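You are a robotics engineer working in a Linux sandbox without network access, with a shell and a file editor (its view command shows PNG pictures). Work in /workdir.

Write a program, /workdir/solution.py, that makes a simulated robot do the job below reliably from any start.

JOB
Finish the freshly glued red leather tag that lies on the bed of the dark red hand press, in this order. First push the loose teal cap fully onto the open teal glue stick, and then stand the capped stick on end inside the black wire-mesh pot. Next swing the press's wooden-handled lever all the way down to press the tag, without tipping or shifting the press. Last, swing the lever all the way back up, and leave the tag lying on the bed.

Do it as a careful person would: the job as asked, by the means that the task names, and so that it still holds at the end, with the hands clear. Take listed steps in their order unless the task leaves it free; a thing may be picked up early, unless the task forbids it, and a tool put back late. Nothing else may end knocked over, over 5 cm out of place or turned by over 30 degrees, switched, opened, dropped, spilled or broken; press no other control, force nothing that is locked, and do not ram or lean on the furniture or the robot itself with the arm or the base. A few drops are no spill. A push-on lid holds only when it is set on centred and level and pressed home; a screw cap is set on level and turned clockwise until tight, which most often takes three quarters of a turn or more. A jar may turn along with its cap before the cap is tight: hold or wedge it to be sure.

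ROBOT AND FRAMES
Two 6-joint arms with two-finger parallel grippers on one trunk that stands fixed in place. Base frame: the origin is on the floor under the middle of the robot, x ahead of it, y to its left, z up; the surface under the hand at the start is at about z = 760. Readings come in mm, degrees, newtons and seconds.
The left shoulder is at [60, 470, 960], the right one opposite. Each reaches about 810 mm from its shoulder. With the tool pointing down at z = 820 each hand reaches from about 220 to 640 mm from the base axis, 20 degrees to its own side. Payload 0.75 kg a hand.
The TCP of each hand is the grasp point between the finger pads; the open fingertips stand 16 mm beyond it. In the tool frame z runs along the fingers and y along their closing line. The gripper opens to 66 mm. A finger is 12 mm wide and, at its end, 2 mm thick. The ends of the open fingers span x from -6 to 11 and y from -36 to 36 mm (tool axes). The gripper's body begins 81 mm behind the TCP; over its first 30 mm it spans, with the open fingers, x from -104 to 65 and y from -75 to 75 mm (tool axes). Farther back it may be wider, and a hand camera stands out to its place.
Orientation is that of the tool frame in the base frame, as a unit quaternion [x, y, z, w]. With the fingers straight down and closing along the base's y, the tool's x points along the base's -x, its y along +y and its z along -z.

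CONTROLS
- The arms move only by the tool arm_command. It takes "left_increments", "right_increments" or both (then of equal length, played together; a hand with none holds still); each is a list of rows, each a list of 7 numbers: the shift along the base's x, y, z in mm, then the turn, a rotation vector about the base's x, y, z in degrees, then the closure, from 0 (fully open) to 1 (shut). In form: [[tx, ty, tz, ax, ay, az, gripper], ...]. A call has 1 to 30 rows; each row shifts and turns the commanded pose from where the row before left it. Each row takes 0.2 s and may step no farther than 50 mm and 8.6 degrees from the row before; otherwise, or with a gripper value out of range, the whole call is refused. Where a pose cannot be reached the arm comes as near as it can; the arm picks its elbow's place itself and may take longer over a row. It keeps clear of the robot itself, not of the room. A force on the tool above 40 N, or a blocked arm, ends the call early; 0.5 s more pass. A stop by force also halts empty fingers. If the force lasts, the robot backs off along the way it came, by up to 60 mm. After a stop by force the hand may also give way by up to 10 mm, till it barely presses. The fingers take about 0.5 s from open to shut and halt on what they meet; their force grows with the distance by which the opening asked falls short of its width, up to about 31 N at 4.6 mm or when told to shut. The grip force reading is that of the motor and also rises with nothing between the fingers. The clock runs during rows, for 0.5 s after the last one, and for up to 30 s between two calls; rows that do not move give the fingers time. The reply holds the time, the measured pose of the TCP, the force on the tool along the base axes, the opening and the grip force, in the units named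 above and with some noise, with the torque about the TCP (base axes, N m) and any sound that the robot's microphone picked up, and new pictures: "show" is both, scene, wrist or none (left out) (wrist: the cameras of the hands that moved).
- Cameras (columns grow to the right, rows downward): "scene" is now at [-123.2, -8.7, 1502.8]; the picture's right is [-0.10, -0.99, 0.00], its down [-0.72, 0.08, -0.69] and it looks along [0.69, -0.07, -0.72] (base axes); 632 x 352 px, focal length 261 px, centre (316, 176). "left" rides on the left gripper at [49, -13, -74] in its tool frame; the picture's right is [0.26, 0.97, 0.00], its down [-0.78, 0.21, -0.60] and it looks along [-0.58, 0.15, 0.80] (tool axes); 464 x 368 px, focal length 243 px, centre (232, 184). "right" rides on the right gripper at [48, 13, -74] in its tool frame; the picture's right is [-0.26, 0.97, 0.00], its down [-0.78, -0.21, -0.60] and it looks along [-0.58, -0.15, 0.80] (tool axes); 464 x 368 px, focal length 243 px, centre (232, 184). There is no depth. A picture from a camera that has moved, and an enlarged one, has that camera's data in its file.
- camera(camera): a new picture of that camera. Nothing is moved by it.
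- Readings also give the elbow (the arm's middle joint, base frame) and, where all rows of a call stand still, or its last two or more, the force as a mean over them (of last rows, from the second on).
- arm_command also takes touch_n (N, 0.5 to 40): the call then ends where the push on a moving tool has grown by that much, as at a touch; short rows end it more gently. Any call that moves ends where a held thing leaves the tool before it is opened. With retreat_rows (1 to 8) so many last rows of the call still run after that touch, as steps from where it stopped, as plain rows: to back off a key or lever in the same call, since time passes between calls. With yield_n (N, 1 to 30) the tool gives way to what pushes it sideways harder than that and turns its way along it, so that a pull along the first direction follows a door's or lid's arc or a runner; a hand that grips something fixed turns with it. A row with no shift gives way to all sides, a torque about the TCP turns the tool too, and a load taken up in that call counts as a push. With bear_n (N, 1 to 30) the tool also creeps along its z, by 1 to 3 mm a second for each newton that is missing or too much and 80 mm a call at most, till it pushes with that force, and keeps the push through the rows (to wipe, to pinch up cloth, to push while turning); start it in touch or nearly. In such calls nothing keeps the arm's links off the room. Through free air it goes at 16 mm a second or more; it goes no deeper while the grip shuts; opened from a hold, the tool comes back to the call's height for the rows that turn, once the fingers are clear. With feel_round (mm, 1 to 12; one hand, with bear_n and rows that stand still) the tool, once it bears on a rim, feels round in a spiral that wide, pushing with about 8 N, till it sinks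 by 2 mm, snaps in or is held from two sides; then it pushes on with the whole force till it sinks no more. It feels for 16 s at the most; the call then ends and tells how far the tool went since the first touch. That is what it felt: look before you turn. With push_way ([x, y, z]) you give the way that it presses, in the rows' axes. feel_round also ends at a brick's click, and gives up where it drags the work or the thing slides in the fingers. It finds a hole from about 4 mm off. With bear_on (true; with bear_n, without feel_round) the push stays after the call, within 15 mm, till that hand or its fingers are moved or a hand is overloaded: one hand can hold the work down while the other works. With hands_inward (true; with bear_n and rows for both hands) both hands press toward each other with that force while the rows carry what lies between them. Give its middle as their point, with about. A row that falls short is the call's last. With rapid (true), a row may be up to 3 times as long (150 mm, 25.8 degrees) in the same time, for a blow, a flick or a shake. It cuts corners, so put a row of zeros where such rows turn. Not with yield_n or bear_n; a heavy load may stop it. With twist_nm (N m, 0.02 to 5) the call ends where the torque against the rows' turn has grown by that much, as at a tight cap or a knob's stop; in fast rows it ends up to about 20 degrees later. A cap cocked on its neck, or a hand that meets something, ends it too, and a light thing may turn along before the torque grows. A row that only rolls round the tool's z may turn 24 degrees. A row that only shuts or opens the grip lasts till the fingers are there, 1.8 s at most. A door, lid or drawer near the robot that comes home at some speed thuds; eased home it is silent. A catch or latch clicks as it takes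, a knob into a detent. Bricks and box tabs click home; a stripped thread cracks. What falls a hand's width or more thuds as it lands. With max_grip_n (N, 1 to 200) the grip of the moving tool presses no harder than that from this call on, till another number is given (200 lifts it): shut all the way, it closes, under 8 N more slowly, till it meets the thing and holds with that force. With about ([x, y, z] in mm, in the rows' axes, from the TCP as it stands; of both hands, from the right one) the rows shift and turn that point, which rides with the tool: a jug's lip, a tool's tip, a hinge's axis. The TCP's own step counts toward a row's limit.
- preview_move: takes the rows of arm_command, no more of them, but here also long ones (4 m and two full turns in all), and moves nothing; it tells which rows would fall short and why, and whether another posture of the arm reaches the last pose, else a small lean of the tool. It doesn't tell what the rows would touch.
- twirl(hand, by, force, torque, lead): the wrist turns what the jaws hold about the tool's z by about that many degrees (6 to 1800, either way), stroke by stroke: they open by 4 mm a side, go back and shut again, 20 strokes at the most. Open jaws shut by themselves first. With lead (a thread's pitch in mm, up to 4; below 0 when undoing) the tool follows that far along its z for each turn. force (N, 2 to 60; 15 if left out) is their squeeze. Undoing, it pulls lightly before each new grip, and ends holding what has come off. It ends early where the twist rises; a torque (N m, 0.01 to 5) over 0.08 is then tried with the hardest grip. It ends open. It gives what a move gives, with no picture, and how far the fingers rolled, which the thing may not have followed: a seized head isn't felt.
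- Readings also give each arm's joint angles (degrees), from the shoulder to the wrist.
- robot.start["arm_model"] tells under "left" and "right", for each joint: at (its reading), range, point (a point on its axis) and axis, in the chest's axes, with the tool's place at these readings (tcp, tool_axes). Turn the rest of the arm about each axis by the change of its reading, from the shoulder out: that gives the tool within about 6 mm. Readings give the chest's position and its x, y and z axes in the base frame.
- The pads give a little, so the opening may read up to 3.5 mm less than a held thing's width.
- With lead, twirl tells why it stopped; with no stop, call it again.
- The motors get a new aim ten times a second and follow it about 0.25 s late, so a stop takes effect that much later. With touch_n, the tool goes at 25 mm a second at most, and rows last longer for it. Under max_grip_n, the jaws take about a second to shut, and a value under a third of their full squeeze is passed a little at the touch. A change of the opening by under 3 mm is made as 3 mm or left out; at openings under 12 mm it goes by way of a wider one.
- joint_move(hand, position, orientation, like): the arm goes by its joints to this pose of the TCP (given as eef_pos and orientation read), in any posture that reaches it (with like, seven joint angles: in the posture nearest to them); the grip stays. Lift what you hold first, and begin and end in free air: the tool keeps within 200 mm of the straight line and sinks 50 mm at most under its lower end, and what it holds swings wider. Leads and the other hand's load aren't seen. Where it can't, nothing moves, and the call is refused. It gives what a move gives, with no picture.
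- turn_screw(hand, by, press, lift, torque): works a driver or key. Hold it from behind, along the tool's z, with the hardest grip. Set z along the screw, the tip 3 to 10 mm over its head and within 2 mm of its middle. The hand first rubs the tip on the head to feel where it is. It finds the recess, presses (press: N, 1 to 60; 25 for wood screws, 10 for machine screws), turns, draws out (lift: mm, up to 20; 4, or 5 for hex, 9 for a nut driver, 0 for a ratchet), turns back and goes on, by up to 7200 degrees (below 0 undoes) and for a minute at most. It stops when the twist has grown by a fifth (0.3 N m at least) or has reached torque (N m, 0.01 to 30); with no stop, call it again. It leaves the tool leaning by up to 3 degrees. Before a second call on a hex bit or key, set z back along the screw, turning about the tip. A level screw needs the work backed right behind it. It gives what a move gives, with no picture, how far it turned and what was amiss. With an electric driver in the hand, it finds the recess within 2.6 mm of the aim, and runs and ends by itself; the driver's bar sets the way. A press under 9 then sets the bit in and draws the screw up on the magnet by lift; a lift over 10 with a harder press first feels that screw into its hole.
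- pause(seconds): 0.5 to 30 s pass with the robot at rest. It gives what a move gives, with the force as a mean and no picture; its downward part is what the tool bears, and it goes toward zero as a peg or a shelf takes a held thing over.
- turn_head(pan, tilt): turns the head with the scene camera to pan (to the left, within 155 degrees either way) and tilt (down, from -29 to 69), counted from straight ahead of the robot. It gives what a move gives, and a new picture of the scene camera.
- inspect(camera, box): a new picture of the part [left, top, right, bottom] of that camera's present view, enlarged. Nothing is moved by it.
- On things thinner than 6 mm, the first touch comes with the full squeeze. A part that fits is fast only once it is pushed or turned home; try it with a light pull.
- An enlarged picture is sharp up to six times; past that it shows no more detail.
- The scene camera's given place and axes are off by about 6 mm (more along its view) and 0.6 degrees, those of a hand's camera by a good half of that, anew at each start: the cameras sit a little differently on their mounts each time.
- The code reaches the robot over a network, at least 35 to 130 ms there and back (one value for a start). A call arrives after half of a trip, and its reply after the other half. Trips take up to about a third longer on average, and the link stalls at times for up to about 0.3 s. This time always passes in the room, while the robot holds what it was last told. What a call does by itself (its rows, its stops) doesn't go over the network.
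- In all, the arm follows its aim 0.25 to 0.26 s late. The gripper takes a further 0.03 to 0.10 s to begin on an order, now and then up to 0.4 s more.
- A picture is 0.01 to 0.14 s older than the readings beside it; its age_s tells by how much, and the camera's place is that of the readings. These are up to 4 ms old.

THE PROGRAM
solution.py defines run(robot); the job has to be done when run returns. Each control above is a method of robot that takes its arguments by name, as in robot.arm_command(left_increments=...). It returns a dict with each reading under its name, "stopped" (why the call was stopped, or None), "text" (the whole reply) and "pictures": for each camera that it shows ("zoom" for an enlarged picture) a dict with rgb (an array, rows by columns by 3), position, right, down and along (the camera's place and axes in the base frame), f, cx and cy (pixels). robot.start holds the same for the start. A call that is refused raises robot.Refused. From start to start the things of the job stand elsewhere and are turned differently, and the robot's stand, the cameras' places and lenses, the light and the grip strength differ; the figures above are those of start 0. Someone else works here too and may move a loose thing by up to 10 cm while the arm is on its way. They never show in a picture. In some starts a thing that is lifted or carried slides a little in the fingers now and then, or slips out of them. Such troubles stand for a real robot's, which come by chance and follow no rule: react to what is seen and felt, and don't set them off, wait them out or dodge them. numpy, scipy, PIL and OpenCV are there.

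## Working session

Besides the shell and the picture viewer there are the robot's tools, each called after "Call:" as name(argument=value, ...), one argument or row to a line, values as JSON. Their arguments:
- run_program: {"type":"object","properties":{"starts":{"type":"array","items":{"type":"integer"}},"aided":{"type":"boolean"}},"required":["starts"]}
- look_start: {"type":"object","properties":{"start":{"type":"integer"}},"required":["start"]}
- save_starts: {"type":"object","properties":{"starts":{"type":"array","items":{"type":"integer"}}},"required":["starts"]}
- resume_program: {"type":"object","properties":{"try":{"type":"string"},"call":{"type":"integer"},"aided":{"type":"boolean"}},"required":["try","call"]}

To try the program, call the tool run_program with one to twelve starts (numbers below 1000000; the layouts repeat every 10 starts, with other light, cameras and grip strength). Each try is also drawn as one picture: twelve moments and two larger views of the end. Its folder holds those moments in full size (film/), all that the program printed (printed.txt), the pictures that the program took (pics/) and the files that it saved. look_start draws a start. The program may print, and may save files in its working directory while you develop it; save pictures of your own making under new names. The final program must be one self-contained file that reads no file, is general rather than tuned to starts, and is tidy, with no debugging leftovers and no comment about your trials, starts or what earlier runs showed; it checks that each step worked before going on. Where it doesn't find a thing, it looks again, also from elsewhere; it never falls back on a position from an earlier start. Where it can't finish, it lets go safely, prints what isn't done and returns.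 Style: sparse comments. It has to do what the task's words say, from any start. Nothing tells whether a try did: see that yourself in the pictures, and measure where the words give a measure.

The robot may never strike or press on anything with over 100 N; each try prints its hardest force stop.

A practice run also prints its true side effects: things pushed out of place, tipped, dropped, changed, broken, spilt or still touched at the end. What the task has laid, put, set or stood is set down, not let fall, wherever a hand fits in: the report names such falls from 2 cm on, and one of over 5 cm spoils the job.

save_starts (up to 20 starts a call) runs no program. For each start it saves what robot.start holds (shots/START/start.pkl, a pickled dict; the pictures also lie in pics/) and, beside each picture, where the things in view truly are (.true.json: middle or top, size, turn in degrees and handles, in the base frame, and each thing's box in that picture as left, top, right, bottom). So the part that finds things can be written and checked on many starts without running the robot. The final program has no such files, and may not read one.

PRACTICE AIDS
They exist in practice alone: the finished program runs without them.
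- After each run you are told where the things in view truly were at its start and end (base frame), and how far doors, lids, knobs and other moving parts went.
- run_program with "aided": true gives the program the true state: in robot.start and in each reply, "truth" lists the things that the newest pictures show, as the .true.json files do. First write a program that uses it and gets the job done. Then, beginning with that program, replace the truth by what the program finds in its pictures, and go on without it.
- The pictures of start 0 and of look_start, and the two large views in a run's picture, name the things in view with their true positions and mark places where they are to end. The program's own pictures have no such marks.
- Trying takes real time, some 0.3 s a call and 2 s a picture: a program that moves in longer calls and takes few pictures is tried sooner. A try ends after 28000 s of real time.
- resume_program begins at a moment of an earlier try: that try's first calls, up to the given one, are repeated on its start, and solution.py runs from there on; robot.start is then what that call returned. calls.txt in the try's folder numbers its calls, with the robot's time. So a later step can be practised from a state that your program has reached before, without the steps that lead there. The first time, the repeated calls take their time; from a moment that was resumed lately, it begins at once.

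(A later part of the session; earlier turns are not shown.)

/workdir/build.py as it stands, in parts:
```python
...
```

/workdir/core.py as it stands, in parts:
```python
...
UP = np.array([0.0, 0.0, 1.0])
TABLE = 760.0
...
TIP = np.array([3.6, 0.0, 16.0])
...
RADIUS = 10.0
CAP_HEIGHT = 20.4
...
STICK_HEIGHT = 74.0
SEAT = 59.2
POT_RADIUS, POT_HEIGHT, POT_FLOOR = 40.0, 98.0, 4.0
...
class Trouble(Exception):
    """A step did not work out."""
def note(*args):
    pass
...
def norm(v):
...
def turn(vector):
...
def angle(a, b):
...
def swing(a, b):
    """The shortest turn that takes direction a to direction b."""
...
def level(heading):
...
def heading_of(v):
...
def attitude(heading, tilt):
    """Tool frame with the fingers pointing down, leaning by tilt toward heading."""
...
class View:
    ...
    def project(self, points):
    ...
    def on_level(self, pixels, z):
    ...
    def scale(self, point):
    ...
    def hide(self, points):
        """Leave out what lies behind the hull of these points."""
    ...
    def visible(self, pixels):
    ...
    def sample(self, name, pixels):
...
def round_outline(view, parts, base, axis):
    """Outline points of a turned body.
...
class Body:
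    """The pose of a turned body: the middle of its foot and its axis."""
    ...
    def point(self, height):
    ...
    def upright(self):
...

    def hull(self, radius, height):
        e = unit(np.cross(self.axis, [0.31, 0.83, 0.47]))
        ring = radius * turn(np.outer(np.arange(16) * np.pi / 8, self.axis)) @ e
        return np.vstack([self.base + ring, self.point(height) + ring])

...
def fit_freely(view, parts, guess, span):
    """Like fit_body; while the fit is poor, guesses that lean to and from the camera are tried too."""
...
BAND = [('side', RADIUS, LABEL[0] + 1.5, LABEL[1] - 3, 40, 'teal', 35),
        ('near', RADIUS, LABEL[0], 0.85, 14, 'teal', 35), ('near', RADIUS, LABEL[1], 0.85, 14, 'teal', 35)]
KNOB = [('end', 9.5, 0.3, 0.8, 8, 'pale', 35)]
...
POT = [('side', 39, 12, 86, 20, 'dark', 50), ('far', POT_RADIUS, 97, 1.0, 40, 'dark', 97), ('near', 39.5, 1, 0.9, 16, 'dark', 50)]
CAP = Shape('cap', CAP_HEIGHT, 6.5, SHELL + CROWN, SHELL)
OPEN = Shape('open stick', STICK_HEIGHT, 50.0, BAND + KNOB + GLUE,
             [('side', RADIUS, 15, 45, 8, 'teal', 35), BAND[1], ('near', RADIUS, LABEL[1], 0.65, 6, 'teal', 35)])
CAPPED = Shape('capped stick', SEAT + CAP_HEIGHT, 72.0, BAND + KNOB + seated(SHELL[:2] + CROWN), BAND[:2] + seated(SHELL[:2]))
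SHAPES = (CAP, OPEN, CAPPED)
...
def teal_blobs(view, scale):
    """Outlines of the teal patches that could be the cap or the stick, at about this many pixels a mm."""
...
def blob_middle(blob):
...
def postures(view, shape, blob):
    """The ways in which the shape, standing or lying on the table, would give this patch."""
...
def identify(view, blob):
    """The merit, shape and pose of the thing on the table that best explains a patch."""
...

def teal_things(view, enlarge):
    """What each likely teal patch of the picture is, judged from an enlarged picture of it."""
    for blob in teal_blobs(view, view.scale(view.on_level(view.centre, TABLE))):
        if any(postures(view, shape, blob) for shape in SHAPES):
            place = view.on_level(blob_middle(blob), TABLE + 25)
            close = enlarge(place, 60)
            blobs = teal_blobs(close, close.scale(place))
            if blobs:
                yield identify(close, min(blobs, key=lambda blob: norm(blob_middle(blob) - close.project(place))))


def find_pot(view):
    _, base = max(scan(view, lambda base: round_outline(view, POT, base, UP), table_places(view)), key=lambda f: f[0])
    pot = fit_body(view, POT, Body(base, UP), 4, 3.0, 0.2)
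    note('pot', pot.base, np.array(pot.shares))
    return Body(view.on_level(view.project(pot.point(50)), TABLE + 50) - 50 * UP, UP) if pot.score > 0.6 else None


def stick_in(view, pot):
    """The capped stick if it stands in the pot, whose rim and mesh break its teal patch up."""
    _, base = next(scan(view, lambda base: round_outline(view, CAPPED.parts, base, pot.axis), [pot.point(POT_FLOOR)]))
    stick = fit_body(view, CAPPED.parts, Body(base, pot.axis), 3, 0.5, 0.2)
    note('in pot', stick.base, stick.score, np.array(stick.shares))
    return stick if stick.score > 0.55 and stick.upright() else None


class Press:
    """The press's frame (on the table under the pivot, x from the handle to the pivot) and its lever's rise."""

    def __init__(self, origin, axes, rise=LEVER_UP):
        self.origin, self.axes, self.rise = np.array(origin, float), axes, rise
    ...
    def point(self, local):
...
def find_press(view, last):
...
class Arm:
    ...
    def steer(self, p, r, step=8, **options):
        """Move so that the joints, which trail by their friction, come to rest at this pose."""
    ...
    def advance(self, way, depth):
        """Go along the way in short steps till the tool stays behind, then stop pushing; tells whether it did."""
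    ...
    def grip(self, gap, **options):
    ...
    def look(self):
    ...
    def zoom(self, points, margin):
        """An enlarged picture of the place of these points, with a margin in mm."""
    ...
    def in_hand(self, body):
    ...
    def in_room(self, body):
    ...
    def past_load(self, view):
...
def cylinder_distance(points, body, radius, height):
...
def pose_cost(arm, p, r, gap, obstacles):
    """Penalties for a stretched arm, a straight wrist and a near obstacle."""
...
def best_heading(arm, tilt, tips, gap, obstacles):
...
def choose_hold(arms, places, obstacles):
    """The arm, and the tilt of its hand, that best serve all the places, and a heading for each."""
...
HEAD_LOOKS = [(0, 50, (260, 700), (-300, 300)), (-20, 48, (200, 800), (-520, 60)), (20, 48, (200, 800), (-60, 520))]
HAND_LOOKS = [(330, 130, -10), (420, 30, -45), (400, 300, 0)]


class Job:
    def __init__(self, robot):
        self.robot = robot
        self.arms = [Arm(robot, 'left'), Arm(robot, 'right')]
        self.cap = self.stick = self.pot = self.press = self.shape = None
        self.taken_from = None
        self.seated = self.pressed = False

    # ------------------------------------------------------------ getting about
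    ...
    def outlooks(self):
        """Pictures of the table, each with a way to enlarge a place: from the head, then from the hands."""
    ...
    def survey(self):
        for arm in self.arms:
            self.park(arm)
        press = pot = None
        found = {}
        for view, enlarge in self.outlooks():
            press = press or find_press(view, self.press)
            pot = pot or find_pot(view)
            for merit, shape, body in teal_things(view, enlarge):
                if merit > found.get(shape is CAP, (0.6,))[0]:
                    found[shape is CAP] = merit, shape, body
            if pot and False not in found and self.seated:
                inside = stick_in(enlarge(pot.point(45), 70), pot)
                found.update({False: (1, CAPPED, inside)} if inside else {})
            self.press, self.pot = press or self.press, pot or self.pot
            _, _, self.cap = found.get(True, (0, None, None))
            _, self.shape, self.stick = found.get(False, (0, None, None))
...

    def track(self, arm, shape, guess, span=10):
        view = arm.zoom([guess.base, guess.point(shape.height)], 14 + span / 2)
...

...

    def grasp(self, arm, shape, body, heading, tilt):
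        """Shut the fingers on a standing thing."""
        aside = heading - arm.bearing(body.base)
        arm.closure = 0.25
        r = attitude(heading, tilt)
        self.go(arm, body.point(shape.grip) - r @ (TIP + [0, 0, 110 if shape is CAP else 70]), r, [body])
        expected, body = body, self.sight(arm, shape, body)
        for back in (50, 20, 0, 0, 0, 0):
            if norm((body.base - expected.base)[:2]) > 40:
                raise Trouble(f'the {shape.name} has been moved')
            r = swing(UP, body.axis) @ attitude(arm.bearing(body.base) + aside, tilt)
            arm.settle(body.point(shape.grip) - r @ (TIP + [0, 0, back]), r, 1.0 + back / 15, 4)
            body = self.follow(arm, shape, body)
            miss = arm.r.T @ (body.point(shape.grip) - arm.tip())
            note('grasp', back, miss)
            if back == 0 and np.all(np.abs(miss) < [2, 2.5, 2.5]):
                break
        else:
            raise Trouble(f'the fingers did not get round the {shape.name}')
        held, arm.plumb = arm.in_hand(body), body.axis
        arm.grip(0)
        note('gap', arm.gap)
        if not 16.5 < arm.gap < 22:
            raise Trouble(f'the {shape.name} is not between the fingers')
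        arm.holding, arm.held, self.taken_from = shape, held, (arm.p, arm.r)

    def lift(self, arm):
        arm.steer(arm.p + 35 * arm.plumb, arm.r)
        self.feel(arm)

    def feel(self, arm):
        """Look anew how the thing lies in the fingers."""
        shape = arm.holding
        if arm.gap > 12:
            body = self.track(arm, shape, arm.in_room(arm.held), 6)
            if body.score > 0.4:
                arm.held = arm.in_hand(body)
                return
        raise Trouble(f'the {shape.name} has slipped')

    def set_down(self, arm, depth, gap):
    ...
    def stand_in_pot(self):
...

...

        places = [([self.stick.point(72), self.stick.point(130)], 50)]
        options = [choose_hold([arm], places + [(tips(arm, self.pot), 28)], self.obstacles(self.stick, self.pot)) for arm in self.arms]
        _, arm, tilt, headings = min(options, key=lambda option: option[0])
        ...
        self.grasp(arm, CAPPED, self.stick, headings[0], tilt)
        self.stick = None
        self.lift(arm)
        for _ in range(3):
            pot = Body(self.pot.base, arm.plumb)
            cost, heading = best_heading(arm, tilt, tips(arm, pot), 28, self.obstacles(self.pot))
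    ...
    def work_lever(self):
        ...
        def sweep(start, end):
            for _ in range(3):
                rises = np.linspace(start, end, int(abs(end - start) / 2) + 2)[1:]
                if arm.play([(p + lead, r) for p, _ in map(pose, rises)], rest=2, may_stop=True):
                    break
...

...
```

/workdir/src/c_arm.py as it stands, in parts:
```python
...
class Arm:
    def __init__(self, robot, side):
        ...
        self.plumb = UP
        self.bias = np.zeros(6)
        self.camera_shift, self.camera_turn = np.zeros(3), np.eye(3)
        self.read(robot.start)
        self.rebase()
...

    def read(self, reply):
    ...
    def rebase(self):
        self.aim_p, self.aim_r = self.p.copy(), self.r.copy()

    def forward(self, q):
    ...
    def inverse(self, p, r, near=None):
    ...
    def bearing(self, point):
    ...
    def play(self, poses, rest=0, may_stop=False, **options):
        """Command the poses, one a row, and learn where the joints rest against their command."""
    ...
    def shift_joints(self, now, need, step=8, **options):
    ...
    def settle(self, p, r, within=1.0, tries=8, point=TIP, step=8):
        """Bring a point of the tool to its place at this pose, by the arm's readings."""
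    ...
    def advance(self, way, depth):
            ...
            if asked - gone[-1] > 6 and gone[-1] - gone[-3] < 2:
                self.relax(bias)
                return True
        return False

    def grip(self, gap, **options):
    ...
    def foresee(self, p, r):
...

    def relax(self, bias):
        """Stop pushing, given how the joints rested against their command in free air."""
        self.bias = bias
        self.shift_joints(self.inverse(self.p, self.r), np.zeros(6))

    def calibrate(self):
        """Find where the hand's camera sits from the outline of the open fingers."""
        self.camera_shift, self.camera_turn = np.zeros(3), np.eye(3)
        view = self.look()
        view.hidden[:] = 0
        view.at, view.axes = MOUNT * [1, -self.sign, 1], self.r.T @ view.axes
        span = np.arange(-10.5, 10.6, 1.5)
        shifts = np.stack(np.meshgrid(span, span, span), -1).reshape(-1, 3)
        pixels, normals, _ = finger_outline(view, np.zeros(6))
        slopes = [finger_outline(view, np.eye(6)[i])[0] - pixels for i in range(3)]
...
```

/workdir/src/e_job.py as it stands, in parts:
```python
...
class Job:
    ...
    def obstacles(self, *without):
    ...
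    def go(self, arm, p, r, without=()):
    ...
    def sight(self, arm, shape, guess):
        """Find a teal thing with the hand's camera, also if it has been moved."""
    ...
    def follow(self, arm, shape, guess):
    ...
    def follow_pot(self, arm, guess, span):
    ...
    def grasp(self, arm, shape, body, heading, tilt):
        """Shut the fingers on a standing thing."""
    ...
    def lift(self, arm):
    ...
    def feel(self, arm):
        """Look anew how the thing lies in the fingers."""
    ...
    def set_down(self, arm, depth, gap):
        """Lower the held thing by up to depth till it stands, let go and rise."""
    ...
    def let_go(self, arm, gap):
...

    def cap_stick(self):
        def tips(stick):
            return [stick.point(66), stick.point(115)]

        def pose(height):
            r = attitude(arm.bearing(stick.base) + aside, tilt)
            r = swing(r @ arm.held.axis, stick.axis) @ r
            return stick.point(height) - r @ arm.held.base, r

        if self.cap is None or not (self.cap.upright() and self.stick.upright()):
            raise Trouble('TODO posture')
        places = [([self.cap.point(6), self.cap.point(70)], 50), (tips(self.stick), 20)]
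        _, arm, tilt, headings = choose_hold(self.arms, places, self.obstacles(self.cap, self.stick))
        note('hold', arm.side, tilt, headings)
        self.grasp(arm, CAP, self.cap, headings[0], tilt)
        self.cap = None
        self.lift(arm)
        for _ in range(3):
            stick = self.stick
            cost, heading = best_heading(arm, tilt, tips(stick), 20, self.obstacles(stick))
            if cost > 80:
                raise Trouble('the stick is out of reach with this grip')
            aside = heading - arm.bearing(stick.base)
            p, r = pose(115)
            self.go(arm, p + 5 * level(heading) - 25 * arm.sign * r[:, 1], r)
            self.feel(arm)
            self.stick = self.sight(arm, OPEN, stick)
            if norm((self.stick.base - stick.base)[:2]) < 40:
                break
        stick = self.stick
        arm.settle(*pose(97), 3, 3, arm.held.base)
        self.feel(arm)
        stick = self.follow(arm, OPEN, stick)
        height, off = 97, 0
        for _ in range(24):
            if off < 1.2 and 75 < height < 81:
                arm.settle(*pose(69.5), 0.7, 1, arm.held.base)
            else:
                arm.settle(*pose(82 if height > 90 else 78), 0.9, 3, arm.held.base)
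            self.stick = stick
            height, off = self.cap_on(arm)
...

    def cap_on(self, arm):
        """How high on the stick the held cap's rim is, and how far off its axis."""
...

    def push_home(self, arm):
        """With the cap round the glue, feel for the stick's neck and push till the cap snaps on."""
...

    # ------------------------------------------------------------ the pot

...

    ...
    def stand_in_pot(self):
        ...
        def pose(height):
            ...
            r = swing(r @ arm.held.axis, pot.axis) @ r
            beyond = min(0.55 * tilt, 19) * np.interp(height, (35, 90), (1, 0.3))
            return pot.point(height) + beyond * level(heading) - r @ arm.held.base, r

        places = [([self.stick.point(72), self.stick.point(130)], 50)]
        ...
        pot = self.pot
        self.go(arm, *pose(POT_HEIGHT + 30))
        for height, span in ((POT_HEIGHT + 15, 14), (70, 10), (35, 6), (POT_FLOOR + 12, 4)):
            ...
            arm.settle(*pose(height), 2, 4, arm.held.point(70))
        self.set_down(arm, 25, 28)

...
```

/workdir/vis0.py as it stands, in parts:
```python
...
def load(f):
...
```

```bash
cd /workdir && python3 - <<'E'
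import re
def sub(f,a,b):
    s=open(f).read(); assert s.count(a)==1,(f,a,s.count(a)); open(f,'w').write(s.replace(a,b))
c='src/c_arm.py'
sub(c,"""        self.bias = np.zeros(6)
        self.camera_shift, self.camera_turn = np.zeros(3), np.eye(3)
        self.read(robot.start)""","""        self.camera_shift, self.camera_turn = np.zeros(3), np.eye(3)
        self.read(robot.start)""")
sub(c,"""        self.aim_p, self.aim_r = self.p.copy(), self.r.copy()
""","""        self.aim_p, self.aim_r, self.bias = self.p.copy(), self.r.copy(), np.zeros(6)
""")
sub(c,"""                self.relax(bias)
                return True
        return False
""","""                self.bias = bias
                self.shift_joints(self.inverse(self.p, self.r), np.zeros(6))
                return True
        return False

    def push_in(self, way, force):
        \"\"\"Feel round for a hole along the way, push into it, and take the load off again.\"\"\"
        if self.play([], rest=3, may_stop=True, bear_n=force, feel_round=2.5, push_way=way.tolist()):
            position, orientation, like = (self.reply[self.side + key] for key in ('_eef_pos', '_orientation', '_joint angles'))
            self.read(self.robot.joint_move(hand=self.side, position=position, orientation=orientation, like=like))
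            self.rebase()
""")
sub(c,'''    def relax(self, bias):
        """Stop pushing, given how the joints rested against their command in free air."""
        self.bias = bias
        self.shift_joints(self.inverse(self.p, self.r), np.zeros(6))

''','')
e='src/e_job.py'
s=open(e).read()
a=s.index("    def cap_stick(self):"); b=s.index("    def cap_on(self, arm):")
s=s[:a]+'''    def cap_stick(self):
        if self.cap is None or not (self.cap.upright() and self.stick.upright()):
            raise Trouble('TODO posture')
        places = [([self.cap.point(6), self.cap.point(70)], 50), (self.over_stick(), 20)]
        _, arm, tilt, headings = choose_hold(self.arms, places, self.obstacles(self.cap, self.stick))
        note('hold', arm.side, tilt, headings)
        self.grasp(arm, CAP, self.cap, headings[0], tilt)
        self.cap = None
        self.lift(arm)
        self.fit_cap(arm, tilt)

    def over_stick(self):
        return [self.stick.point(66), self.stick.point(115)]

    def fit_cap(self, arm, tilt):
        """Bring the held cap over the stick, lower it round the glue and push till it snaps on."""
        def pose(height):
            r = attitude(arm.bearing(self.stick.base) + aside, tilt)
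            r = swing(r @ arm.held.axis, arm.plumb) @ r
            r = turn(r[:, 1] * np.radians(tilt / 6)) @ r  # the wrist gives by this much under the push
            return self.stick.base + height * arm.plumb - r @ arm.held.base, r

        for _ in range(3):
            expected = self.stick
            cost, heading = best_heading(arm, tilt, self.over_stick(), 20, self.obstacles(expected))
            if cost > 80:
                raise Trouble('the stick is out of reach with this grip')
            aside = heading - arm.bearing(expected.base)
            p, r = pose(115)
            self.go(arm, p + 5 * level(heading) - 25 * arm.sign * r[:, 1], r)
            self.feel(arm)
            self.stick = self.sight(arm, OPEN, expected)
            if norm((self.stick.base - expected.base)[:2]) < 40:
                break
        arm.settle(*pose(97), 3, 3, arm.held.base)
        self.feel(arm)
        self.stick = self.follow(arm, OPEN, self.stick)
        arm.plumb = self.stick.axis
        arm.settle(*pose(82), 0.9, 3, arm.held.base)
        forces = [12, 14, 17, 21, 26]
        for _ in range(36):
            height, off = self.cap_on(arm)
            if height > STICK_HEIGHT + 1:
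                arm.plumb = self.stick.axis
            if height < 72.3 and off < 2.5:
                if self.push_home(arm, forces.pop(0)):
                    return self.let_go(arm, 45)
                if not forces:
                    break
                arm.settle(*pose(68), 1.5, 2, arm.held.base)
            elif height < 81 and off < np.interp(height, (73, 75), (1.8, 1.2)):
                arm.settle(*pose(69), 0.7, 1, arm.held.base)
            else:
                arm.settle(*pose(78), 0.9, 3, arm.held.base)
        raise Trouble('the cap does not go on')

'''+s[b:]
a=s.index("    def push_home(self, arm):"); b=s.index("    # ------------------------------------------------------------ the pot")
s=s[:a]+'''    def push_home(self, arm, force):
        self.taken_from = None
        heard = len(arm.sounds)
        arm.push_in(-arm.plumb, force)
        height, _ = self.cap_on(arm)
        clicks = [sound for sound in arm.sounds[heard:] if sound in ('snap', 'pop')]
        note('push', force, arm.sounds[heard:])
        self.seated = height < SEAT + 2.5 and (clicks[-1] == 'snap' if clicks else force > 25)
        return self.seated

'''+s[b:]
s=s.replace("""            beyond = min(0.55 * tilt, 19) * np.interp(height, (35, 90), (1, 0.3))
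            return pot.point(height) + beyond * level(heading) - r @ arm.held.base, r
""","""            beyond = min(0.55 * tilt, 19) * np.interp(height, (35, 90), (1, 0.3))
            return pot.point(height) + (beyond - short) * level(heading) - r @ arm.held.base, r
""").replace("""        def pose(height):
            heading = arm.bearing(pot.base) + aside
""","""        def pose(height, short=0):
            heading = arm.bearing(pot.base) + aside
""")
a=s.index("        self.go(arm, *pose(POT_HEIGHT + 30))"); b=s.index("        self.set_down(arm, 25, 28)")
s=s[:a]+'''        self.go(arm, *pose(POT_HEIGHT + 30, tilt))
        arm.settle(*pose(POT_HEIGHT + 16, tilt), 4, 2, arm.held.point(70))
        for height, span in ((POT_HEIGHT + 8, 14), (70, 8), (35, 6), (POT_FLOOR + 12, 4)):
            self.feel(arm)
            self.pot = pot = self.follow_pot(arm, pot, span)
            arm.settle(*pose(height), 2, 4, arm.held.point(70))
'''+s[b:]
open(e,'w').write(s)
E
cat > v/t4.py <<'E'
import sys; sys.path.insert(0,'/workdir')
from rep import *
log=pickle.load(open('/workdir/runs/026_start30/log.pkl','rb'))
class RB: start=log[0][2]
A=Arm(RB,'right'); A.gap=19
pot=Body([570,-30,760],UP)
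for tilt in (12,24,30,35,40,46):
    out=[]
    for h,short in ((114,0),(114,tilt),(106,0),(70,0),(35,0)):
        H=A.bearing(pot.base); r=attitude(H,tilt)
        held=Body(TIP-72*(r.T@UP),r.T@UP)
        beyond=min(.55*tilt,19)*np.interp(h,(35,90),(1,.3))
        p=pot.point(h)+(beyond-short)*level(H)-r@held.base
        v=A.foresee(p,r); v.hide(p+held.hull(11.5,80)@r.T)
        vis=v.visible(round_outline(v,POT,pot.base,UP)[0])
        out.append((h,short,int(vis[:20].sum()),int(vis[20:60].sum()),int(vis[60:].sum())))
    print(tilt,out)
E
python3 build.py dev; python3 v/t4.py; grep -E 'follow pot' runs/026_start39/notes.txt | tail -5; grep -E 'lever' runs/026_start41/notes.txt
```

```text
1251 lines
12 [(114, 0, 2, 31, 0), (114, 12, 18, 31, 0), (106, 0, 3, 32, 0), (70, 0, 9, 28, 0), (35, 0, 12, 27, 0)]
24 [(114, 0, 0, 24, 0), (114, 24, 7, 30, 0), (106, 0, 0, 26, 0), (70, 0, 1, 32, 0), (35, 0, 4, 24, 0)]
30 [(114, 0, 0, 21, 0), (114, 30, 5, 29, 0), (106, 0, 0, 23, 0), (70, 0, 0, 31, 0), (35, 0, 2, 26, 0)]
35 [(114, 0, 0, 17, 0), (114, 35, 3, 29, 0), (106, 0, 0, 19, 0), (70, 0, 0, 30, 0), (35, 0, 2, 28, 0)]
40 [(114, 0, 0, 14, 0), (114, 40, 2, 28, 0), (106, 0, 0, 16, 0), (70, 0, 0, 29, 0), (35, 0, 2, 30, 0)]
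46 [(114, 0, 0, 8, 0), (114, 46, 1, 26, 0), (106, 0, 0, 12, 0), (70, 0, 0, 28, 0), (35, 0, 3, 30, 0)]
[371] follow pot [582.75 -45.8  754.8 ] [0.05 1.71] [0.95 1.   0.94]
[374] follow pot [580.31 -42.97 757.78] [0.05 1.71] [0.   0.83 0.  ]
[379] follow pot [580.16 -42.9  757.44] [0.05 1.71] [0. 1. 0.]
[385] follow pot [581.06 -40.9  755.58] [0.94 1.37] [0.   0.97 0.  ]
[389] follow pot [581.84 -39.85 755.53] [0.98 1.32] [0.17 1.   0.  ]
[129] lever 30 25.74 11.6 [ 15.3  -15.5    1.94]
[130] lever 10 6.29 11.9 [ 12.88 -13.48   0.51]
[131] lever 2 1.12 11.6 [ 8.35 -6.76  3.7 ]
[132] lever -2 0.48 10.9 [ 6.51 -5.   14.14]
[133] lever -5 0.44 11.2 [ 4.5  -1.01 16.24]
[134] lever -8 0.01 12.2 [ 6.03 -4.62 20.51]
[135] lever -3 0.16 12.6 [-0.83  2.95  5.24]
[136] lever 2 1.0 11.9 [-6.39  7.99  0.41]
[137] lever 7 3.48 11.6 [-4.31  4.64 -2.21]
[138] lever 30 29.13 11.6 [-10.4   12.1   -1.74]
[139] lever 56.0 54.3 11.6 [-17.44  15.62  -6.14]
```

```bash
cd /workdir && for r in runs/02[56]*; do grep -E '\] press' $r/notes.txt | awk '{printf "%s/%s/%s/%s ", $(NF-3),$(NF-2),$(NF-1),$NF}' | awk '{print $1,$2,$(NF-3),$(NF-2),$(NF-1),$NF}'; done; cat wrap.py | head -60; cat rep.py
```

```text
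47.74/0.84/1.0/1.0 47.75/0.85/1.0/1.0 47.71/0.86/1.0/1.0 47.71/0.77/1.0/0.62 47.71/0.72/0.83/0.88 47.71/0.86/1.0/1.0
48.16/0.82/1.0/0.94 48.19/0.82/1.0/0.94 48.16/0.84/1.0/1.0 48.16/0.86/1.0/1.0 48.16/0.66/0.75/0.94 48.17/0.83/1.0/1.0
48.31/0.85/1.0/1.0 48.29/0.86/1.0/1.0 48.26/0.86/1.0/1.0 48.26/0.85/1.0/1.0 48.26/0.67/0.83/0.94 48.22/0.85/1.0/1.0
48.19/0.8/1.0/1.0 48.21/0.84/1.0/1.0 48.2/0.83/1.0/1.0 48.2/0.85/1.0/0.94 48.2/0.68/0.83/0.94 48.23/0.82/1.0/1.0
47.95/0.85/1.0/1.0 47.92/0.85/1.0/1.0 47.93/0.84/1.0/1.0 47.91/0.85/1.0/1.0 47.9/0.84/1.0/1.0 47.9/0.85/1.0/1.0
47.99/0.8/1.0/1.0 48.02/0.85/1.0/1.0 48.03/0.82/1.0/1.0 48.03/0.84/1.0/1.0 48.05/0.83/1.0/1.0 48.05/0.83/1.0/1.0
47.95/0.84/1.0/1.0 47.92/0.85/1.0/1.0 47.93/0.85/1.0/1.0 47.93/0.81/1.0/0.81 47.93/0.69/0.83/0.94 47.92/0.84/1.0/1.0
47.89/0.89/1.0/1.0 47.91/0.89/1.0/1.0 47.94/0.88/1.0/1.0 47.94/0.84/1.0/0.88 47.94/0.78/1.0/0.81 47.92/0.89/1.0/1.0
47.97/0.86/1.0/1.0 47.99/0.87/1.0/1.0 47.91/0.87/1.0/1.0 47.91/0.87/1.0/1.0 47.91/0.7/0.83/1.0 47.88/0.84/1.0/1.0
47.87/0.87/1.0/1.0 47.82/0.87/1.0/1.0 47.82/0.87/1.0/1.0 47.83/0.85/1.0/1.0 47.82/0.85/1.0/1.0 47.82/0.86/1.0/1.0
47.93/0.84/1.0/1.0 47.84/0.84/1.0/1.0 47.82/0.85/1.0/1.0 47.8/0.84/1.0/1.0 47.79/0.84/1.0/1.0 47.78/0.82/1.0/1.0
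47.94/0.87/1.0/1.0 47.88/0.85/1.0/1.0 47.85/0.85/1.0/1.0 47.85/0.82/1.0/0.81 47.85/0.7/0.75/1.0 47.84/0.85/1.0/1.0
48.06/0.85/1.0/1.0 48.06/0.84/1.0/1.0 48.07/0.82/1.0/1.0 48.07/0.73/0.92/0.94 48.07/0.77/0.75/0.88 48.12/0.81/1.0/1.0
import sys; sys.path.insert(0,'/workdir')
import core, cv2, pickle, numpy as np, os, traceback
from dev import Log
np.set_printoptions(precision=2, suppress=True, linewidth=200)
class Dbg:
    def __init__(s): s.n=0; s.robot=None; s.quiet=set()
    def __call__(s,*a):
        if not isinstance(a[0],str): a=('',)+a
        if a[0]=='fit':
            v,u,hit=a[1:4]; im=v.rgb[:,:,::-1].copy()
            for q,h in zip(u,hit): cv2.circle(im,(int(q[0]*8-4),int(q[1]*8-4)),8,(0,255,0) if h else (0,0,255),-1,cv2.LINE_AA,3)
            os.makedirs('dbg',exist_ok=True); s.n+=1; cv2.imwrite('dbg/%03d_c%03d.png'%(s.n,len(s.robot.log)-1 if s.robot else 0),im); return
        if a[0] in s.quiet: return
        print('[%d]'%(len(s.robot.log)-1 if s.robot else 0),*[round(x,2) if isinstance(x,float) else x for x in a])
dbg=Dbg(); core.note=dbg
def wrap(main):
    def run(robot):
        robot=Log(robot); dbg.robot=robot
        old=sys.stdout; sys.stdout=open('notes.txt','w',buffering=1)
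        try: main(robot)
        finally:
            sys.stdout=old; robot.save()
    return run
import sys; sys.path.insert(0,'/workdir')
from wrap import *; from core import *; from mont import mont
import re
def replay(run,side):
    """yields (index, name, arm, view, truth)"""
    log=pickle.load(open(f'/workdir/runs/{run}/log.pkl','rb'))
    class RB: start=log[0][2]
    A=Arm(RB,side)
    m=[l for l in open(f'/workdir/runs/{run}/notes.txt') if ' mount ' in l][side=='right']
    sh=np.array(re.search(r'mount \[(.*)\]',m).group(1).split(),float)
    A.camera_shift=MOUNT*[1,-A.sign,1]+sh[:3]-A.mount_p; A.camera_turn=turn(sh[3:]/100); T={}
    for i,(n,kw,r) in enumerate(log):
        if side+'_eef_pos' in r: A.read(r)
        T.update({t['name']:np.array(t['centre']) for t in r.get('truth',[]) if 'centre' in t})
        if kw.get('camera')==side: yield i,n,A,A.view_of(list(r['pictures'].values())[0]),T
def clean(): os.chdir('/workdir/v'); os.system('rm -rf dbg')
```

```bash
cd /workdir && python3 - <<'E'
def sub(f,a,b):
    s=open(f).read(); assert s.count(a)==1,(f,a,s.count(a)); open(f,'w').write(s.replace(a,b))
def cut(f,a,b,new):
    s=open(f).read(); i=s.index(a); j=s.index(b,i) if b else len(s); open(f,'w').write(s[:i]+new+s[j:])
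A,B,C,D,E=['src/'+n+'.py' for n in('a_base','b_see','c_arm','d_plan','e_job')]
sub(A,"""    def hull(self, radius, height):""","""    def reversed(self, height):
        return Body(self.point(height), -self.axis, self.score)

    def hull(self, radius, height):""")
cut(B,"def teal_things(view, enlarge):","def find_pot(view):",'''def teal_things(view, enlarge):
    """What each likely teal patch within the arms' reach is, judged from an enlarged picture of it."""
    found = []
    for blob in teal_blobs(view, view.scale(view.on_level(view.centre, TABLE))):
        place = view.on_level(blob_middle(blob), TABLE + 25)
        if place[0] < 720 and abs(place[1]) < 520 and any(postures(view, shape, blob) for shape in SHAPES):
            close = enlarge(place, 60)
            blobs = teal_blobs(close, close.scale(place))
            if blobs:
                found.append(identify(close, min(blobs, key=lambda blob: norm(blob_middle(blob) - close.project(place)))))
    return found


def likeliest(things, *shapes):
    """The shape and pose of the best find of one of these shapes."""
    finds = [thing for thing in things if thing[1] in shapes and thing[0] > 0.6]
    return max(finds, key=lambda thing: thing[0], default=(0, None, None))[1:]


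def right_way_round(view, cap):
    """The cap's pose, turned end for end if the end in sight proves to be the other one: the crown is evenly lit."""
    crown = (view.at - cap.point(CAP_HEIGHT / 2)) @ cap.axis > 0
    face = np.array([cap.hull(radius, CAP_HEIGHT)[16 * crown:][:16] for radius in np.linspace(1, 7.5, 8)])
    shades = view.sample('shade', view.project(face))
    low, high = np.percentile(shades, (10, 90))
    note('face', int(crown), float(low), float(high), float((high - low) / (high + 5)))
    return cap.reversed(CAP_HEIGHT) if (high - low > 0.25 * (high + 5)) == crown else cap


''')
sub(B,"return stick if stick.score > 0.55 and stick.upright() else None","return [(1.0, CAPPED, stick)] if stick.score > 0.48 and stick.upright() else []")
sub(B,'"""The capped stick if it stands in the pot, whose rim and mesh break its teal patch up."""','"""The capped stick as a find if it stands in the pot, whose rim and mesh break its teal patch up."""')
sub(E,"""HAND_LOOKS = [(330, 130, -10), (420, 30, -45), (400, 300, 0)]
""","""HAND_LOOKS = [(330, 130, -10), (420, 30, -45), (400, 300, 0)]
SPOTS = [np.array([x, y, TABLE]) for x in range(290, 450, 30) for y in range(-240, 241, 40)]
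""")
sub(E,"""        self.taken_from = None
        self.seated = self.pressed = False
""","""        self.seated = self.pressed = False
""")
cut(E,"        press = pot = None\n        found = {}","    def track(self",'''        press, pot, things = None, None, []
        for view, enlarge in self.outlooks():
            press = press or find_press(view, self.press)
            pot = pot or find_pot(view)
            things += teal_things(view, enlarge)
            if pot and self.seated and not likeliest(things, CAPPED)[0]:
                things += stick_in(enlarge(pot.point(45), 70), pot)
            self.press, self.pot = press or self.press, pot or self.pot
            self.shape, self.stick = likeliest(things, OPEN, CAPPED)
            self.cap = None if self.shape is CAPPED else likeliest(things, CAP)[1]
            note('survey', self.shape and self.shape.name, *[b and b.base for b in (self.cap, self.stick, pot)], press and press.origin)
            if self.shape is OPEN:
                self.seated = False
            if press and pot and (self.shape is CAPPED or self.stick and self.cap):
                return
        raise Trouble('not all things of the job are in sight')

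''')
cut(E,"    def grasp(self","    # ------------------------------------------------------------ the pot",'''    def grasp(self, arm, shape, body, heading, tilt):
        """Shut the fingers across a thing that stands or lies."""
        def hold():
            if body.upright():
                return body.point(shape.grip), swing(UP, arm.plumb) @ attitude(arm.bearing(body.base) + aside, tilt)
            return body.point(max(shape.grip, 11)) - 3 * UP, attitude(heading_of(body.axis), tilt)

        aside = heading - arm.bearing(body.base)
        arm.closure = 0.25 if body.upright() else 0.4
        tip, r = hold()
        self.go(arm, tip - r @ (TIP + [0, 0, 110 if shape is CAP else 70]), r, [self.cap if shape is CAP else self.stick])
        expected, body = body, self.sight(arm, shape, body)
        for back in (50, 20, 0, 0, 0, 0):
            if norm((body.base - expected.base)[:2]) > 40:
                raise Trouble(f'the {shape.name} has been moved')
            arm.plumb = body.axis if body.upright() else arm.plumb
            tip, r = hold()
            arm.settle(tip - r @ (TIP + [0, 0, back]), r, 1.0 + back / 15, 4)
            body = self.follow(arm, shape, body)
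            miss = arm.r.T @ (hold()[0] - arm.tip())
            note('grasp', back, miss)
            if back == 0 and np.all(np.abs(miss) < [2, 2.5, 2.5]):
                break
        else:
            raise Trouble(f'the fingers did not get round the {shape.name}')
        held = arm.in_hand(body)
        arm.grip(0)
        note('gap', arm.gap)
        if not 16.5 < arm.gap < 22:
            arm.grip(45)
            raise Trouble(f'the {shape.name} is not between the fingers')
        arm.holding, arm.held = shape, held

    def lift(self, arm):
        if arm.holding is CAP:
            self.cap = None
        else:
            self.stick = None
        arm.steer(arm.p + 35 * arm.plumb, arm.r)
        self.feel(arm)

    def feel(self, arm):
        """Look anew how the thing lies in the fingers."""
        shape, guess = arm.holding, arm.in_room(arm.held)
        for span in (6, 14):
            body = self.track(arm, shape, guess, span)
            if arm.gap > 12 and body.score > 0.4:
                arm.held = arm.in_hand(body)
                return
        if shape is CAPPED and arm.gap > 12:
            cap = self.track(arm, CAP, Body(guess.point(SEAT), guess.axis), 6)
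            if cap.score > 0.5 and body.shares[0] < 0.3:
                arm.holding, arm.held, self.seated = CAP, arm.in_hand(cap), False
                raise Trouble('the cap has come off')
        raise Trouble(f'the {shape.name} has slipped')

    def set_down(self, arm, depth, gap):
        """Lower the held thing by up to depth till it stands, let go and rise."""
        if not arm.advance(-arm.plumb, depth):
            raise Trouble(f'the {arm.holding.name} found nothing to stand on')
        self.let_go(arm, gap)

    def let_go(self, arm, gap):
        r, start = arm.r, arm.p
        arm.grip(gap)
        arm.play([], rest=2)
        arm.holding = arm.held = None
        for rise in (6, 14, 30, 55):
            arm.settle(start + rise * arm.plumb, r, 3, 1)

    def put_aside(self, arm):
        """Set the held thing down on a clear spot, as nearly upright as the hand can turn it."""
        def pose(spot, height):
            r = swing(UP, arm.plumb) @ attitude(arm.bearing(spot), tilt)
            lowest = (arm.held.hull(RADIUS, arm.holding.height) @ r[2]).min()
            return spot + height * UP - np.r_[r[:2] @ arm.held.base, lowest], r

        def cost(spot):
            room = min(cylinder_distance(spot[None] + 10 * UP, *obstacle)[0] for obstacle in obstacles)
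            return pose_cost(arm, *pose(spot, 0), 45, obstacles) + max(90 - room, 0) + norm(spot - arm.p) / 30

        obstacles = self.obstacles()
        tilt = np.clip(np.degrees(np.arctan2(-arm.held.axis[0], -arm.held.axis[2])), -20, 50 if arm.holding is CAP else 72)
        spot = min(SPOTS, key=cost)
        note('aside', spot, float(tilt), cost(spot))
        self.go(arm, *pose(spot, 50))
        arm.settle(*pose(spot, 22), 3, 3)
        self.set_down(arm, 45, 45)

    def stand_up(self, shape, body):
        """Turn a thing that lies or stands on its head toward upright."""
        middle = body.point(shape.height / 2)
        arm = min(self.arms, key=lambda arm: norm(middle - arm.shoulder))
        bearing = arm.bearing(middle)
        arm.closure = 0.0
        r = attitude(bearing, 10)
        self.go(arm, middle - r @ (TIP + [0, 0, 110]), r)
        _, body = likeliest(teal_things(arm.look(), arm.zoom), shape)
        if not body:
            raise Trouble(f'the {shape.name} is not where it was seen')
        if body.upright():
            return
        if shape is CAP:
            r = attitude(heading_of(body.axis * np.sign(body.axis @ level(bearing))), 15)
            self.go(arm, body.point(10) - r @ (TIP + [0, 0, 75]), r)
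            body = self.sight(arm, CAP, body)
            body = right_way_round(arm.zoom(body.point(10), 25), body)
        aside = np.clip((heading_of(body.axis) - bearing + 180) % 360 - 180, -150, 150)
        self.go(arm, body.point(shape.grip) + 130 * UP, attitude(bearing + aside / 2, 0))
        self.grasp(arm, shape, body, bearing + aside, -20)
        self.lift(arm)
        self.go(arm, arm.p + 80 * UP, attitude(bearing + aside / 2, 0))
        self.go(arm, arm.p, attitude(bearing, 10))
        self.put_aside(arm)

    def recover(self):
        """Set down what a hand still holds, and clear both hands."""
        for arm in self.arms:
            if arm.holding and arm.gap > 12:
                base = arm.in_room(arm.held).base
                if arm.holding is CAP and self.stick and norm(base - self.stick.point(64)) < 9:
                    self.let_go(arm, 45)
                else:
                    arm.steer(arm.p + max(TABLE + POT_HEIGHT + 20 - base[2], 0) * UP, arm.r)
                    self.put_aside(arm)
            arm.holding = arm.held = None
            if arm.p[2] < TABLE + 200:
                arm.steer(arm.p + 60 * UP, arm.r)

    # ------------------------------------------------------------ the cap

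    def cap_stick(self):
        if not self.stick.upright():
            self.seated = self.shape is CAPPED
            return self.stand_up(self.shape, self.stick)
        if self.shape is CAPPED:
            _, arm, tilt, (heading,) = choose_hold(self.arms, [(self.over_stick(), 50)], self.obstacles(self.stick))
            self.grasp(arm, CAPPED, self.stick, heading, tilt)
            self.stick = arm.in_room(arm.held)
            arm.holding, arm.held = CAP, Body(arm.held.point(SEAT + 1), arm.held.axis)
            return self.fit_cap(arm, arm.r)
        if not self.cap.upright():
            return self.stand_up(CAP, self.cap)
        places = [([self.cap.point(6), self.cap.point(70)], 50), (self.over_stick(), 20)]
        _, arm, tilt, headings = choose_hold(self.arms, places, self.obstacles(self.cap, self.stick))
        note('hold', arm.side, tilt, headings)
        self.grasp(arm, CAP, self.cap, headings[0], tilt)
        self.lift(arm)
        right_way_round(arm.zoom(arm.in_room(arm.held).point(10), 25), arm.in_room(arm.held))
        self.fit_cap(arm, self.reach_stick(arm, tilt))

    def over_stick(self):
        return [self.stick.point(66), self.stick.point(115)]

    def cap_pose(self, arm, r, height):
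        """The pose, turned least from r, that holds the cap's rim at this height of the stick."""
        r = swing(r @ arm.held.axis, arm.plumb) @ r
        r = turn(r[:, 1] * np.radians(angle(-r[:, 2], arm.plumb) / 6)) @ r  # the wrist gives by this much under a push
        return self.stick.base + height * arm.plumb - r @ arm.held.base, r

    def reach_stick(self, arm, tilt):
        """Carry the cap to just over the glue; gives the hand's attitude."""
        for _ in range(3):
            expected = self.stick
            cost, heading = best_heading(arm, tilt, self.over_stick(), 20, self.obstacles(expected))
            if cost > 80:
                raise Trouble('the stick is out of reach with this grip')
            r = attitude(heading, tilt)
            p, level_r = self.cap_pose(arm, r, 115)
            self.go(arm, p + 5 * level(heading) - 25 * arm.sign * r[:, 1], level_r)
            self.feel(arm)
            self.stick = self.sight(arm, OPEN, expected)
            if norm((self.stick.base - expected.base)[:2]) < 40:
                break
        arm.settle(*self.cap_pose(arm, r, 97), 3, 3, arm.held.base)
        self.feel(arm)
        self.stick = self.follow(arm, OPEN, self.stick)
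        arm.plumb = self.stick.axis
        arm.settle(*self.cap_pose(arm, r, 82), 0.9, 3, arm.held.base)
        return r

    def fit_cap(self, arm, r):
        """Lower the cap round the glue and push till it snaps on."""
        forces = [12, 14, 17, 21, 26]
        for _ in range(36):
            height, off = self.cap_on(arm)
            if height > STICK_HEIGHT + 1:
                arm.plumb = self.stick.axis
            if height < 72.3 and off < 2.5:
                if self.push_home(arm, forces.pop(0)):
                    return self.let_go(arm, 45)
                if not forces:
                    break
                arm.settle(*self.cap_pose(arm, r, 68), 1.5, 2, arm.held.base)
            elif height < 81 and off < np.interp(height, (73, 75), (1.8, 1.2)):
                arm.settle(*self.cap_pose(arm, r, 69), 0.7, 1, arm.held.base)
            else:
                arm.settle(*self.cap_pose(arm, r, 78), 0.9, 3, arm.held.base)
        raise Trouble('the cap does not go on')

    def cap_on(self, arm):
        """How high on the stick the held cap's rim is, and how far off its axis."""
        view = arm.zoom([self.stick.base, self.stick.point(100)], 12)
        cap = fit_freely(view, CAP.parts, arm.in_room(arm.held), 3)
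        if cap.score < 0.6:
            cap = max(cap, fit_freely(view, CAP.parts, arm.in_room(arm.held), 8), key=lambda body: body.score)
        if arm.gap < 12 or cap.score < 0.5:
            raise Trouble('the cap has slipped')
        arm.held = arm.in_hand(cap)
        stick = fit_freely(arm.past_load(view), BAND + KNOB, self.stick, 6)
        if stick.score < 0.75:
            stick = max(stick, fit_freely(view, BAND + KNOB, Body(cap.point(-62), cap.axis), 8), key=lambda body: body.score)
        height = (cap.base - stick.base) @ stick.axis
        note('rel', height, (cap.base - stick.point(height))[:2], angle(cap.axis, stick.axis), stick.score, cap.score, np.degrees(stick.axis[:2]), arm.force[2])
        if stick.score < 0.5:
            raise Trouble('the stick is not under the cap')
        self.stick = stick
        return height, norm(cap.base - stick.point(height))

    def push_home(self, arm, force):
        heard = len(arm.sounds)
        arm.push_in(-arm.plumb, force)
        height, _ = self.cap_on(arm)
        clicks = [sound for sound in arm.sounds[heard:] if sound in ('snap', 'pop')]
        note('push', force, arm.sounds[heard:])
        self.seated = height < SEAT + 2.5 and (clicks[-1] == 'snap' if clicks else force > 25)
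        return self.seated

''')
sub(E,"""        places = [([self.stick.point(72), self.stick.point(130)], 50)]
""","""        if not self.stick.upright():
            return self.stand_up(CAPPED, self.stick)
        places = [([self.stick.point(72), self.stick.point(130)], 50)]
""")
sub(E,"""        self.stick = None
        self.lift(arm)
        for _ in range(3):
            pot =""","""        self.lift(arm)
        for _ in range(3):
            pot =""")
sub(E,"""        self.go(arm, *pose(POT_HEIGHT + 30, tilt))
        arm.settle(*pose(POT_HEIGHT + 16, tilt), 4, 2, arm.held.point(70))
        for height, span in ((POT_HEIGHT + 8, 14),""","""        self.go(arm, *pose(POT_HEIGHT + 30, 0.8 * tilt))
        arm.settle(*pose(POT_HEIGHT + 18, 0.8 * tilt), 4, 2, arm.held.point(70))
        for height, span in ((POT_HEIGHT + 10, 14),""")
sub(E,"""                rises = np.linspace(start, end, int(abs(end - start) / 2) + 2)[1:]
""","""                rises = np.linspace(start, end, int(abs(end - start) / (0.6 if -2 <= end < start <= 10 else 2)) + 2)[1:]
""")
E
python3 build.py dev; grep -n "class Log" -A25 dev.py
```

```text
1341 lines
32:class Log:
33-    def __init__(s,robot): s.r=robot; s.log=[('start',{},robot.start)]; s.start=robot.start; s.Refused=robot.Refused
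34-    def __getattr__(s,n):
35-        def f(**kw):
36-            r=getattr(s.r,n)(**kw); s.log.append((n,kw,r)); return r
37-        return f
38-    def save(s): pickle.dump(s.log,open('log.pkl','wb'))
```

Call:
run_program(
  starts=[30,38,39,52],
  aided=true,
)

```text
start 30: the program ran to its end; ended at 190 s after 148 calls; force stops 0; side effects: none; picture: runs/028_start30/film.png
truly, at the start (base frame, mm): glue stick middle [470.0, -64.0, 797.0], turned 147.0 degrees; tool pot middle [571.0, -29.0, 809.0], turned 40.0 degrees; press lever middle [491.0, 100.0, 902.0], turned to -48.0 degrees (shut -48.0, open 1.0); glue cap middle [430.0, -150.0, 770.0], turned -90.0 degrees; red leather blank middle [498.0, 100.0, 791.0], turned -90.0 degrees; embossing press middle [467.0, 100.0, 792.0], turned -90.0 degrees
truly, at the end (base frame, mm): glue stick middle [582.0, -19.0, 801.0], turned 155.0 degrees; tool pot middle [569.0, -30.0, 809.0], turned 41.0 degrees; press lever middle [491.0, 100.0, 902.0], turned to -48.0 degrees (shut -48.0, open 1.0); microfibre cloth middle [387.0, 483.0, 763.0], its own corners [[265.0, 609.0, 763.0], [260.0, 370.0, 764.0], [502.0, 363.0, 763.0], [506.0, 602.0, 763.0]], 100% lying open; purple gem jar middle [542.0, -247.0, 782.0], turned -90.0 degrees; eyelet pot lid middle [549.0, -411.0, 788.0], turned -90.0 degrees; gold star snap box middle [557.0, -355.0, 773.0], turned -91.0 degrees
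truly, parts that move: press lever turns from -48 (shut) to 1 (open) degrees: -48 at the start, -48 to 0.3 on the way, -48 at the end; organiser lid turns from 0 (shut) to 144 (open) degrees: 144.1 at the start, 144.1 to 144.1 on the way, 144.1 at the end

start 38: the program ran to its end; ended at 267 s after 196 calls; force stops 0; side effects: none; picture: runs/028_start38/film.png
truly, at the start (base frame, mm): glue stick middle [353.0, -113.0, 797.0], turned 70.0 degrees; tool pot middle [454.0, -46.0, 809.0], turned 67.0 degrees; press lever middle [491.0, 100.0, 902.0], turned to -48.0 degrees (shut -48.0, open 1.0); glue cap middle [430.0, -150.0, 770.0], turned -90.0 degrees; red leather blank middle [498.0, 100.0, 791.0], turned -90.0 degrees; embossing press middle [467.0, 100.0, 792.0], turned -90.0 degrees; torn envelope middle [547.0, -190.0, 782.0], turned -90.0 degrees; purple gem jar middle [542.0, -247.0, 782.0], turned -90.0 degrees; topaz gem jar middle [562.0, -247.0, 782.0], turned -90.0 degrees
truly, at the end (base frame, mm): glue stick middle [457.0, -41.0, 801.0], turned 66.0 degrees; tool pot middle [454.0, -46.0, 809.0], turned 67.0 degrees; press lever middle [490.0, 99.0, 902.0], turned to -48.0 degrees (shut -48.0, open 1.0); microfibre cloth middle [387.0, 483.0, 763.0], its own corners [[265.0, 609.0, 763.0], [260.0, 370.0, 764.0], [502.0, 363.0, 763.0], [506.0, 601.0, 763.0]], 100% lying open; eyelet pot lid middle [549.0, -411.0, 788.0], turned -90.0 degrees; purple gem jar middle [542.0, -247.0, 782.0], turned -90.0 degrees; gold star snap box middle [557.0, -355.0, 773.0], turned -91.0 degrees; glue cap middle [457.0, -41.0, 833.0], turned -81.0 degrees; red leather blank middle [498.0, 99.0, 791.0], turned -89.0 degrees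; embossing press middle [467.0, 99.0, 792.0], turned -89.0 degrees; ribbon slide middle [557.0, -302.0, 763.0], turned -90.0 degrees; topaz gem jar middle [562.0, -247.0, 782.0], turned -90.0 degrees
truly, parts that move: press lever turns from -48 (shut) to 1 (open) degrees: -48 at the start, -48 to 0.3 on the way, -48 at the end; teal setter grip slides from 0 (shut) to 40 (open) mm: -0 at the start, -0 to -0 on the way, -0 at the end; organiser lid turns from 0 (shut) to 144 (open) degrees: 144.1 at the start, 144.1 to 144.1 on the way, 144.1 at the end

start 39: the program ran to its end; ended at 186 s after 154 calls; force stops 0; side effects: none; picture: runs/028_start39/film.png
truly, at the start (base frame, mm): glue stick middle [417.0, -35.0, 797.0], turned 123.0 degrees; tool pot middle [582.0, -33.0, 809.0], turned -3.0 degrees; press lever middle [491.0, 100.0, 902.0], turned to -48.0 degrees (shut -48.0, open 1.0); glue cap middle [430.0, -150.0, 770.0], turned -90.0 degrees; red leather blank middle [498.0, 100.0, 791.0], turned -90.0 degrees; embossing press middle [467.0, 100.0, 792.0], turned -90.0 degrees; torn envelope middle [547.0, -190.0, 782.0], turned -90.0 degrees; purple gem jar middle [542.0, -247.0, 782.0], turned -90.0 degrees
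truly, at the end (base frame, mm): glue stick middle [595.0, -21.0, 801.0], turned 132.0 degrees; tool pot middle [582.0, -33.0, 809.0], turned -3.0 degrees; press lever middle [491.0, 100.0, 902.0], turned to -48.0 degrees (shut -48.0, open 1.0); microfibre cloth middle [387.0, 483.0, 763.0], its own corners [[265.0, 609.0, 763.0], [260.0, 370.0, 764.0], [502.0, 363.0, 763.0], [506.0, 601.0, 763.0]], 100% lying open; eyelet pot lid middle [549.0, -411.0, 788.0], turned -90.0 degrees; purple gem jar middle [542.0, -247.0, 782.0], turned -90.0 degrees; gold star snap box middle [557.0, -355.0, 773.0], turned -91.0 degrees; ribbon slide middle [557.0, -302.0, 763.0], turned -90.0 degrees
truly, parts that move: press lever turns from -48 (shut) to 1 (open) degrees: -48 at the start, -48 to 0.3 on the way, -48 at the end; teal setter grip slides from 0 (shut) to 40 (open) mm: -0 at the start, -0 to -0 on the way, -0 at the end; organiser lid turns from 0 (shut) to 144 (open) degrees: 144.1 at the start, 144.1 to 144.1 on the way, 144.1 at the end

start 52: the program ran to its end; ended at 189 s after 157 calls; force stops 0; side effects: none; picture: runs/028_start52/film.png
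truly, at the start (base frame, mm): glue stick middle [478.0, -99.0, 797.0], turned -105.0 degrees; tool pot middle [566.0, -23.0, 809.0], turned -150.0 degrees; press lever middle [491.0, 100.0, 902.0], turned to -48.0 degrees (shut -48.0, open 1.0); glue cap middle [430.0, -150.0, 770.0], turned -90.0 degrees; red leather blank middle [498.0, 100.0, 791.0], turned -90.0 degrees; torn envelope middle [547.0, -190.0, 782.0], turned -90.0 degrees; embossing press middle [467.0, 100.0, 792.0], turned -90.0 degrees; purple gem jar middle [542.0, -247.0, 782.0], turned -90.0 degrees; topaz gem jar middle [562.0, -247.0, 782.0], turned -90.0 degrees; amber gem jar middle [582.0, -247.0, 782.0], turned -90.0 degrees; ribbon slide middle [557.0, -302.0, 763.0], turned -90.0 degrees; mauve gem jar middle [602.0, -247.0, 782.0], turned -90.0 degrees; gold star snap box middle [557.0, -355.0, 773.0], turned -91.0 degrees; bead organiser middle [601.0, -300.0, 787.0], turned -90.0 degrees; rose gem jar middle [622.0, -247.0, 782.0], turned -90.0 degrees; seed bead bag middle [634.0, -188.0, 788.0], turned -90.0 degrees
truly, at the end (base frame, mm): glue stick middle [579.0, -10.0, 801.0], turned -84.0 degrees; tool pot middle [564.0, -24.0, 809.0], turned -149.0 degrees; press lever middle [491.0, 100.0, 902.0], turned to -48.0 degrees (shut -48.0, open 1.0); microfibre cloth middle [387.0, 483.0, 763.0], its own corners [[265.0, 609.0, 763.0], [260.0, 370.0, 764.0], [502.0, 363.0, 763.0], [506.0, 602.0, 763.0]], 100% lying open; eyelet pot lid middle [549.0, -411.0, 788.0], turned -90.0 degrees; purple gem jar middle [542.0, -247.0, 782.0], turned -90.0 degrees; gold star snap box middle [557.0, -355.0, 773.0], turned -91.0 degrees; red leather blank middle [498.0, 100.0,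 791.0], turned -90.0 degrees; ribbon slide middle [557.0, -302.0, 763.0], turned -90.0 degrees
truly, parts that move: press lever turns from -48 (shut) to 1 (open) degrees: -48 at the start, -48 to 0.3 on the way, -48 at the end; teal setter grip slides from 0 (shut) to 40 (open) mm: -0 at the start, -0 to -0 on the way, -0 at the end; red setter grip slides from 0 (shut) to 40 (open) mm: -0 at the start, -0 to -0 on the way, -0 at the end
```

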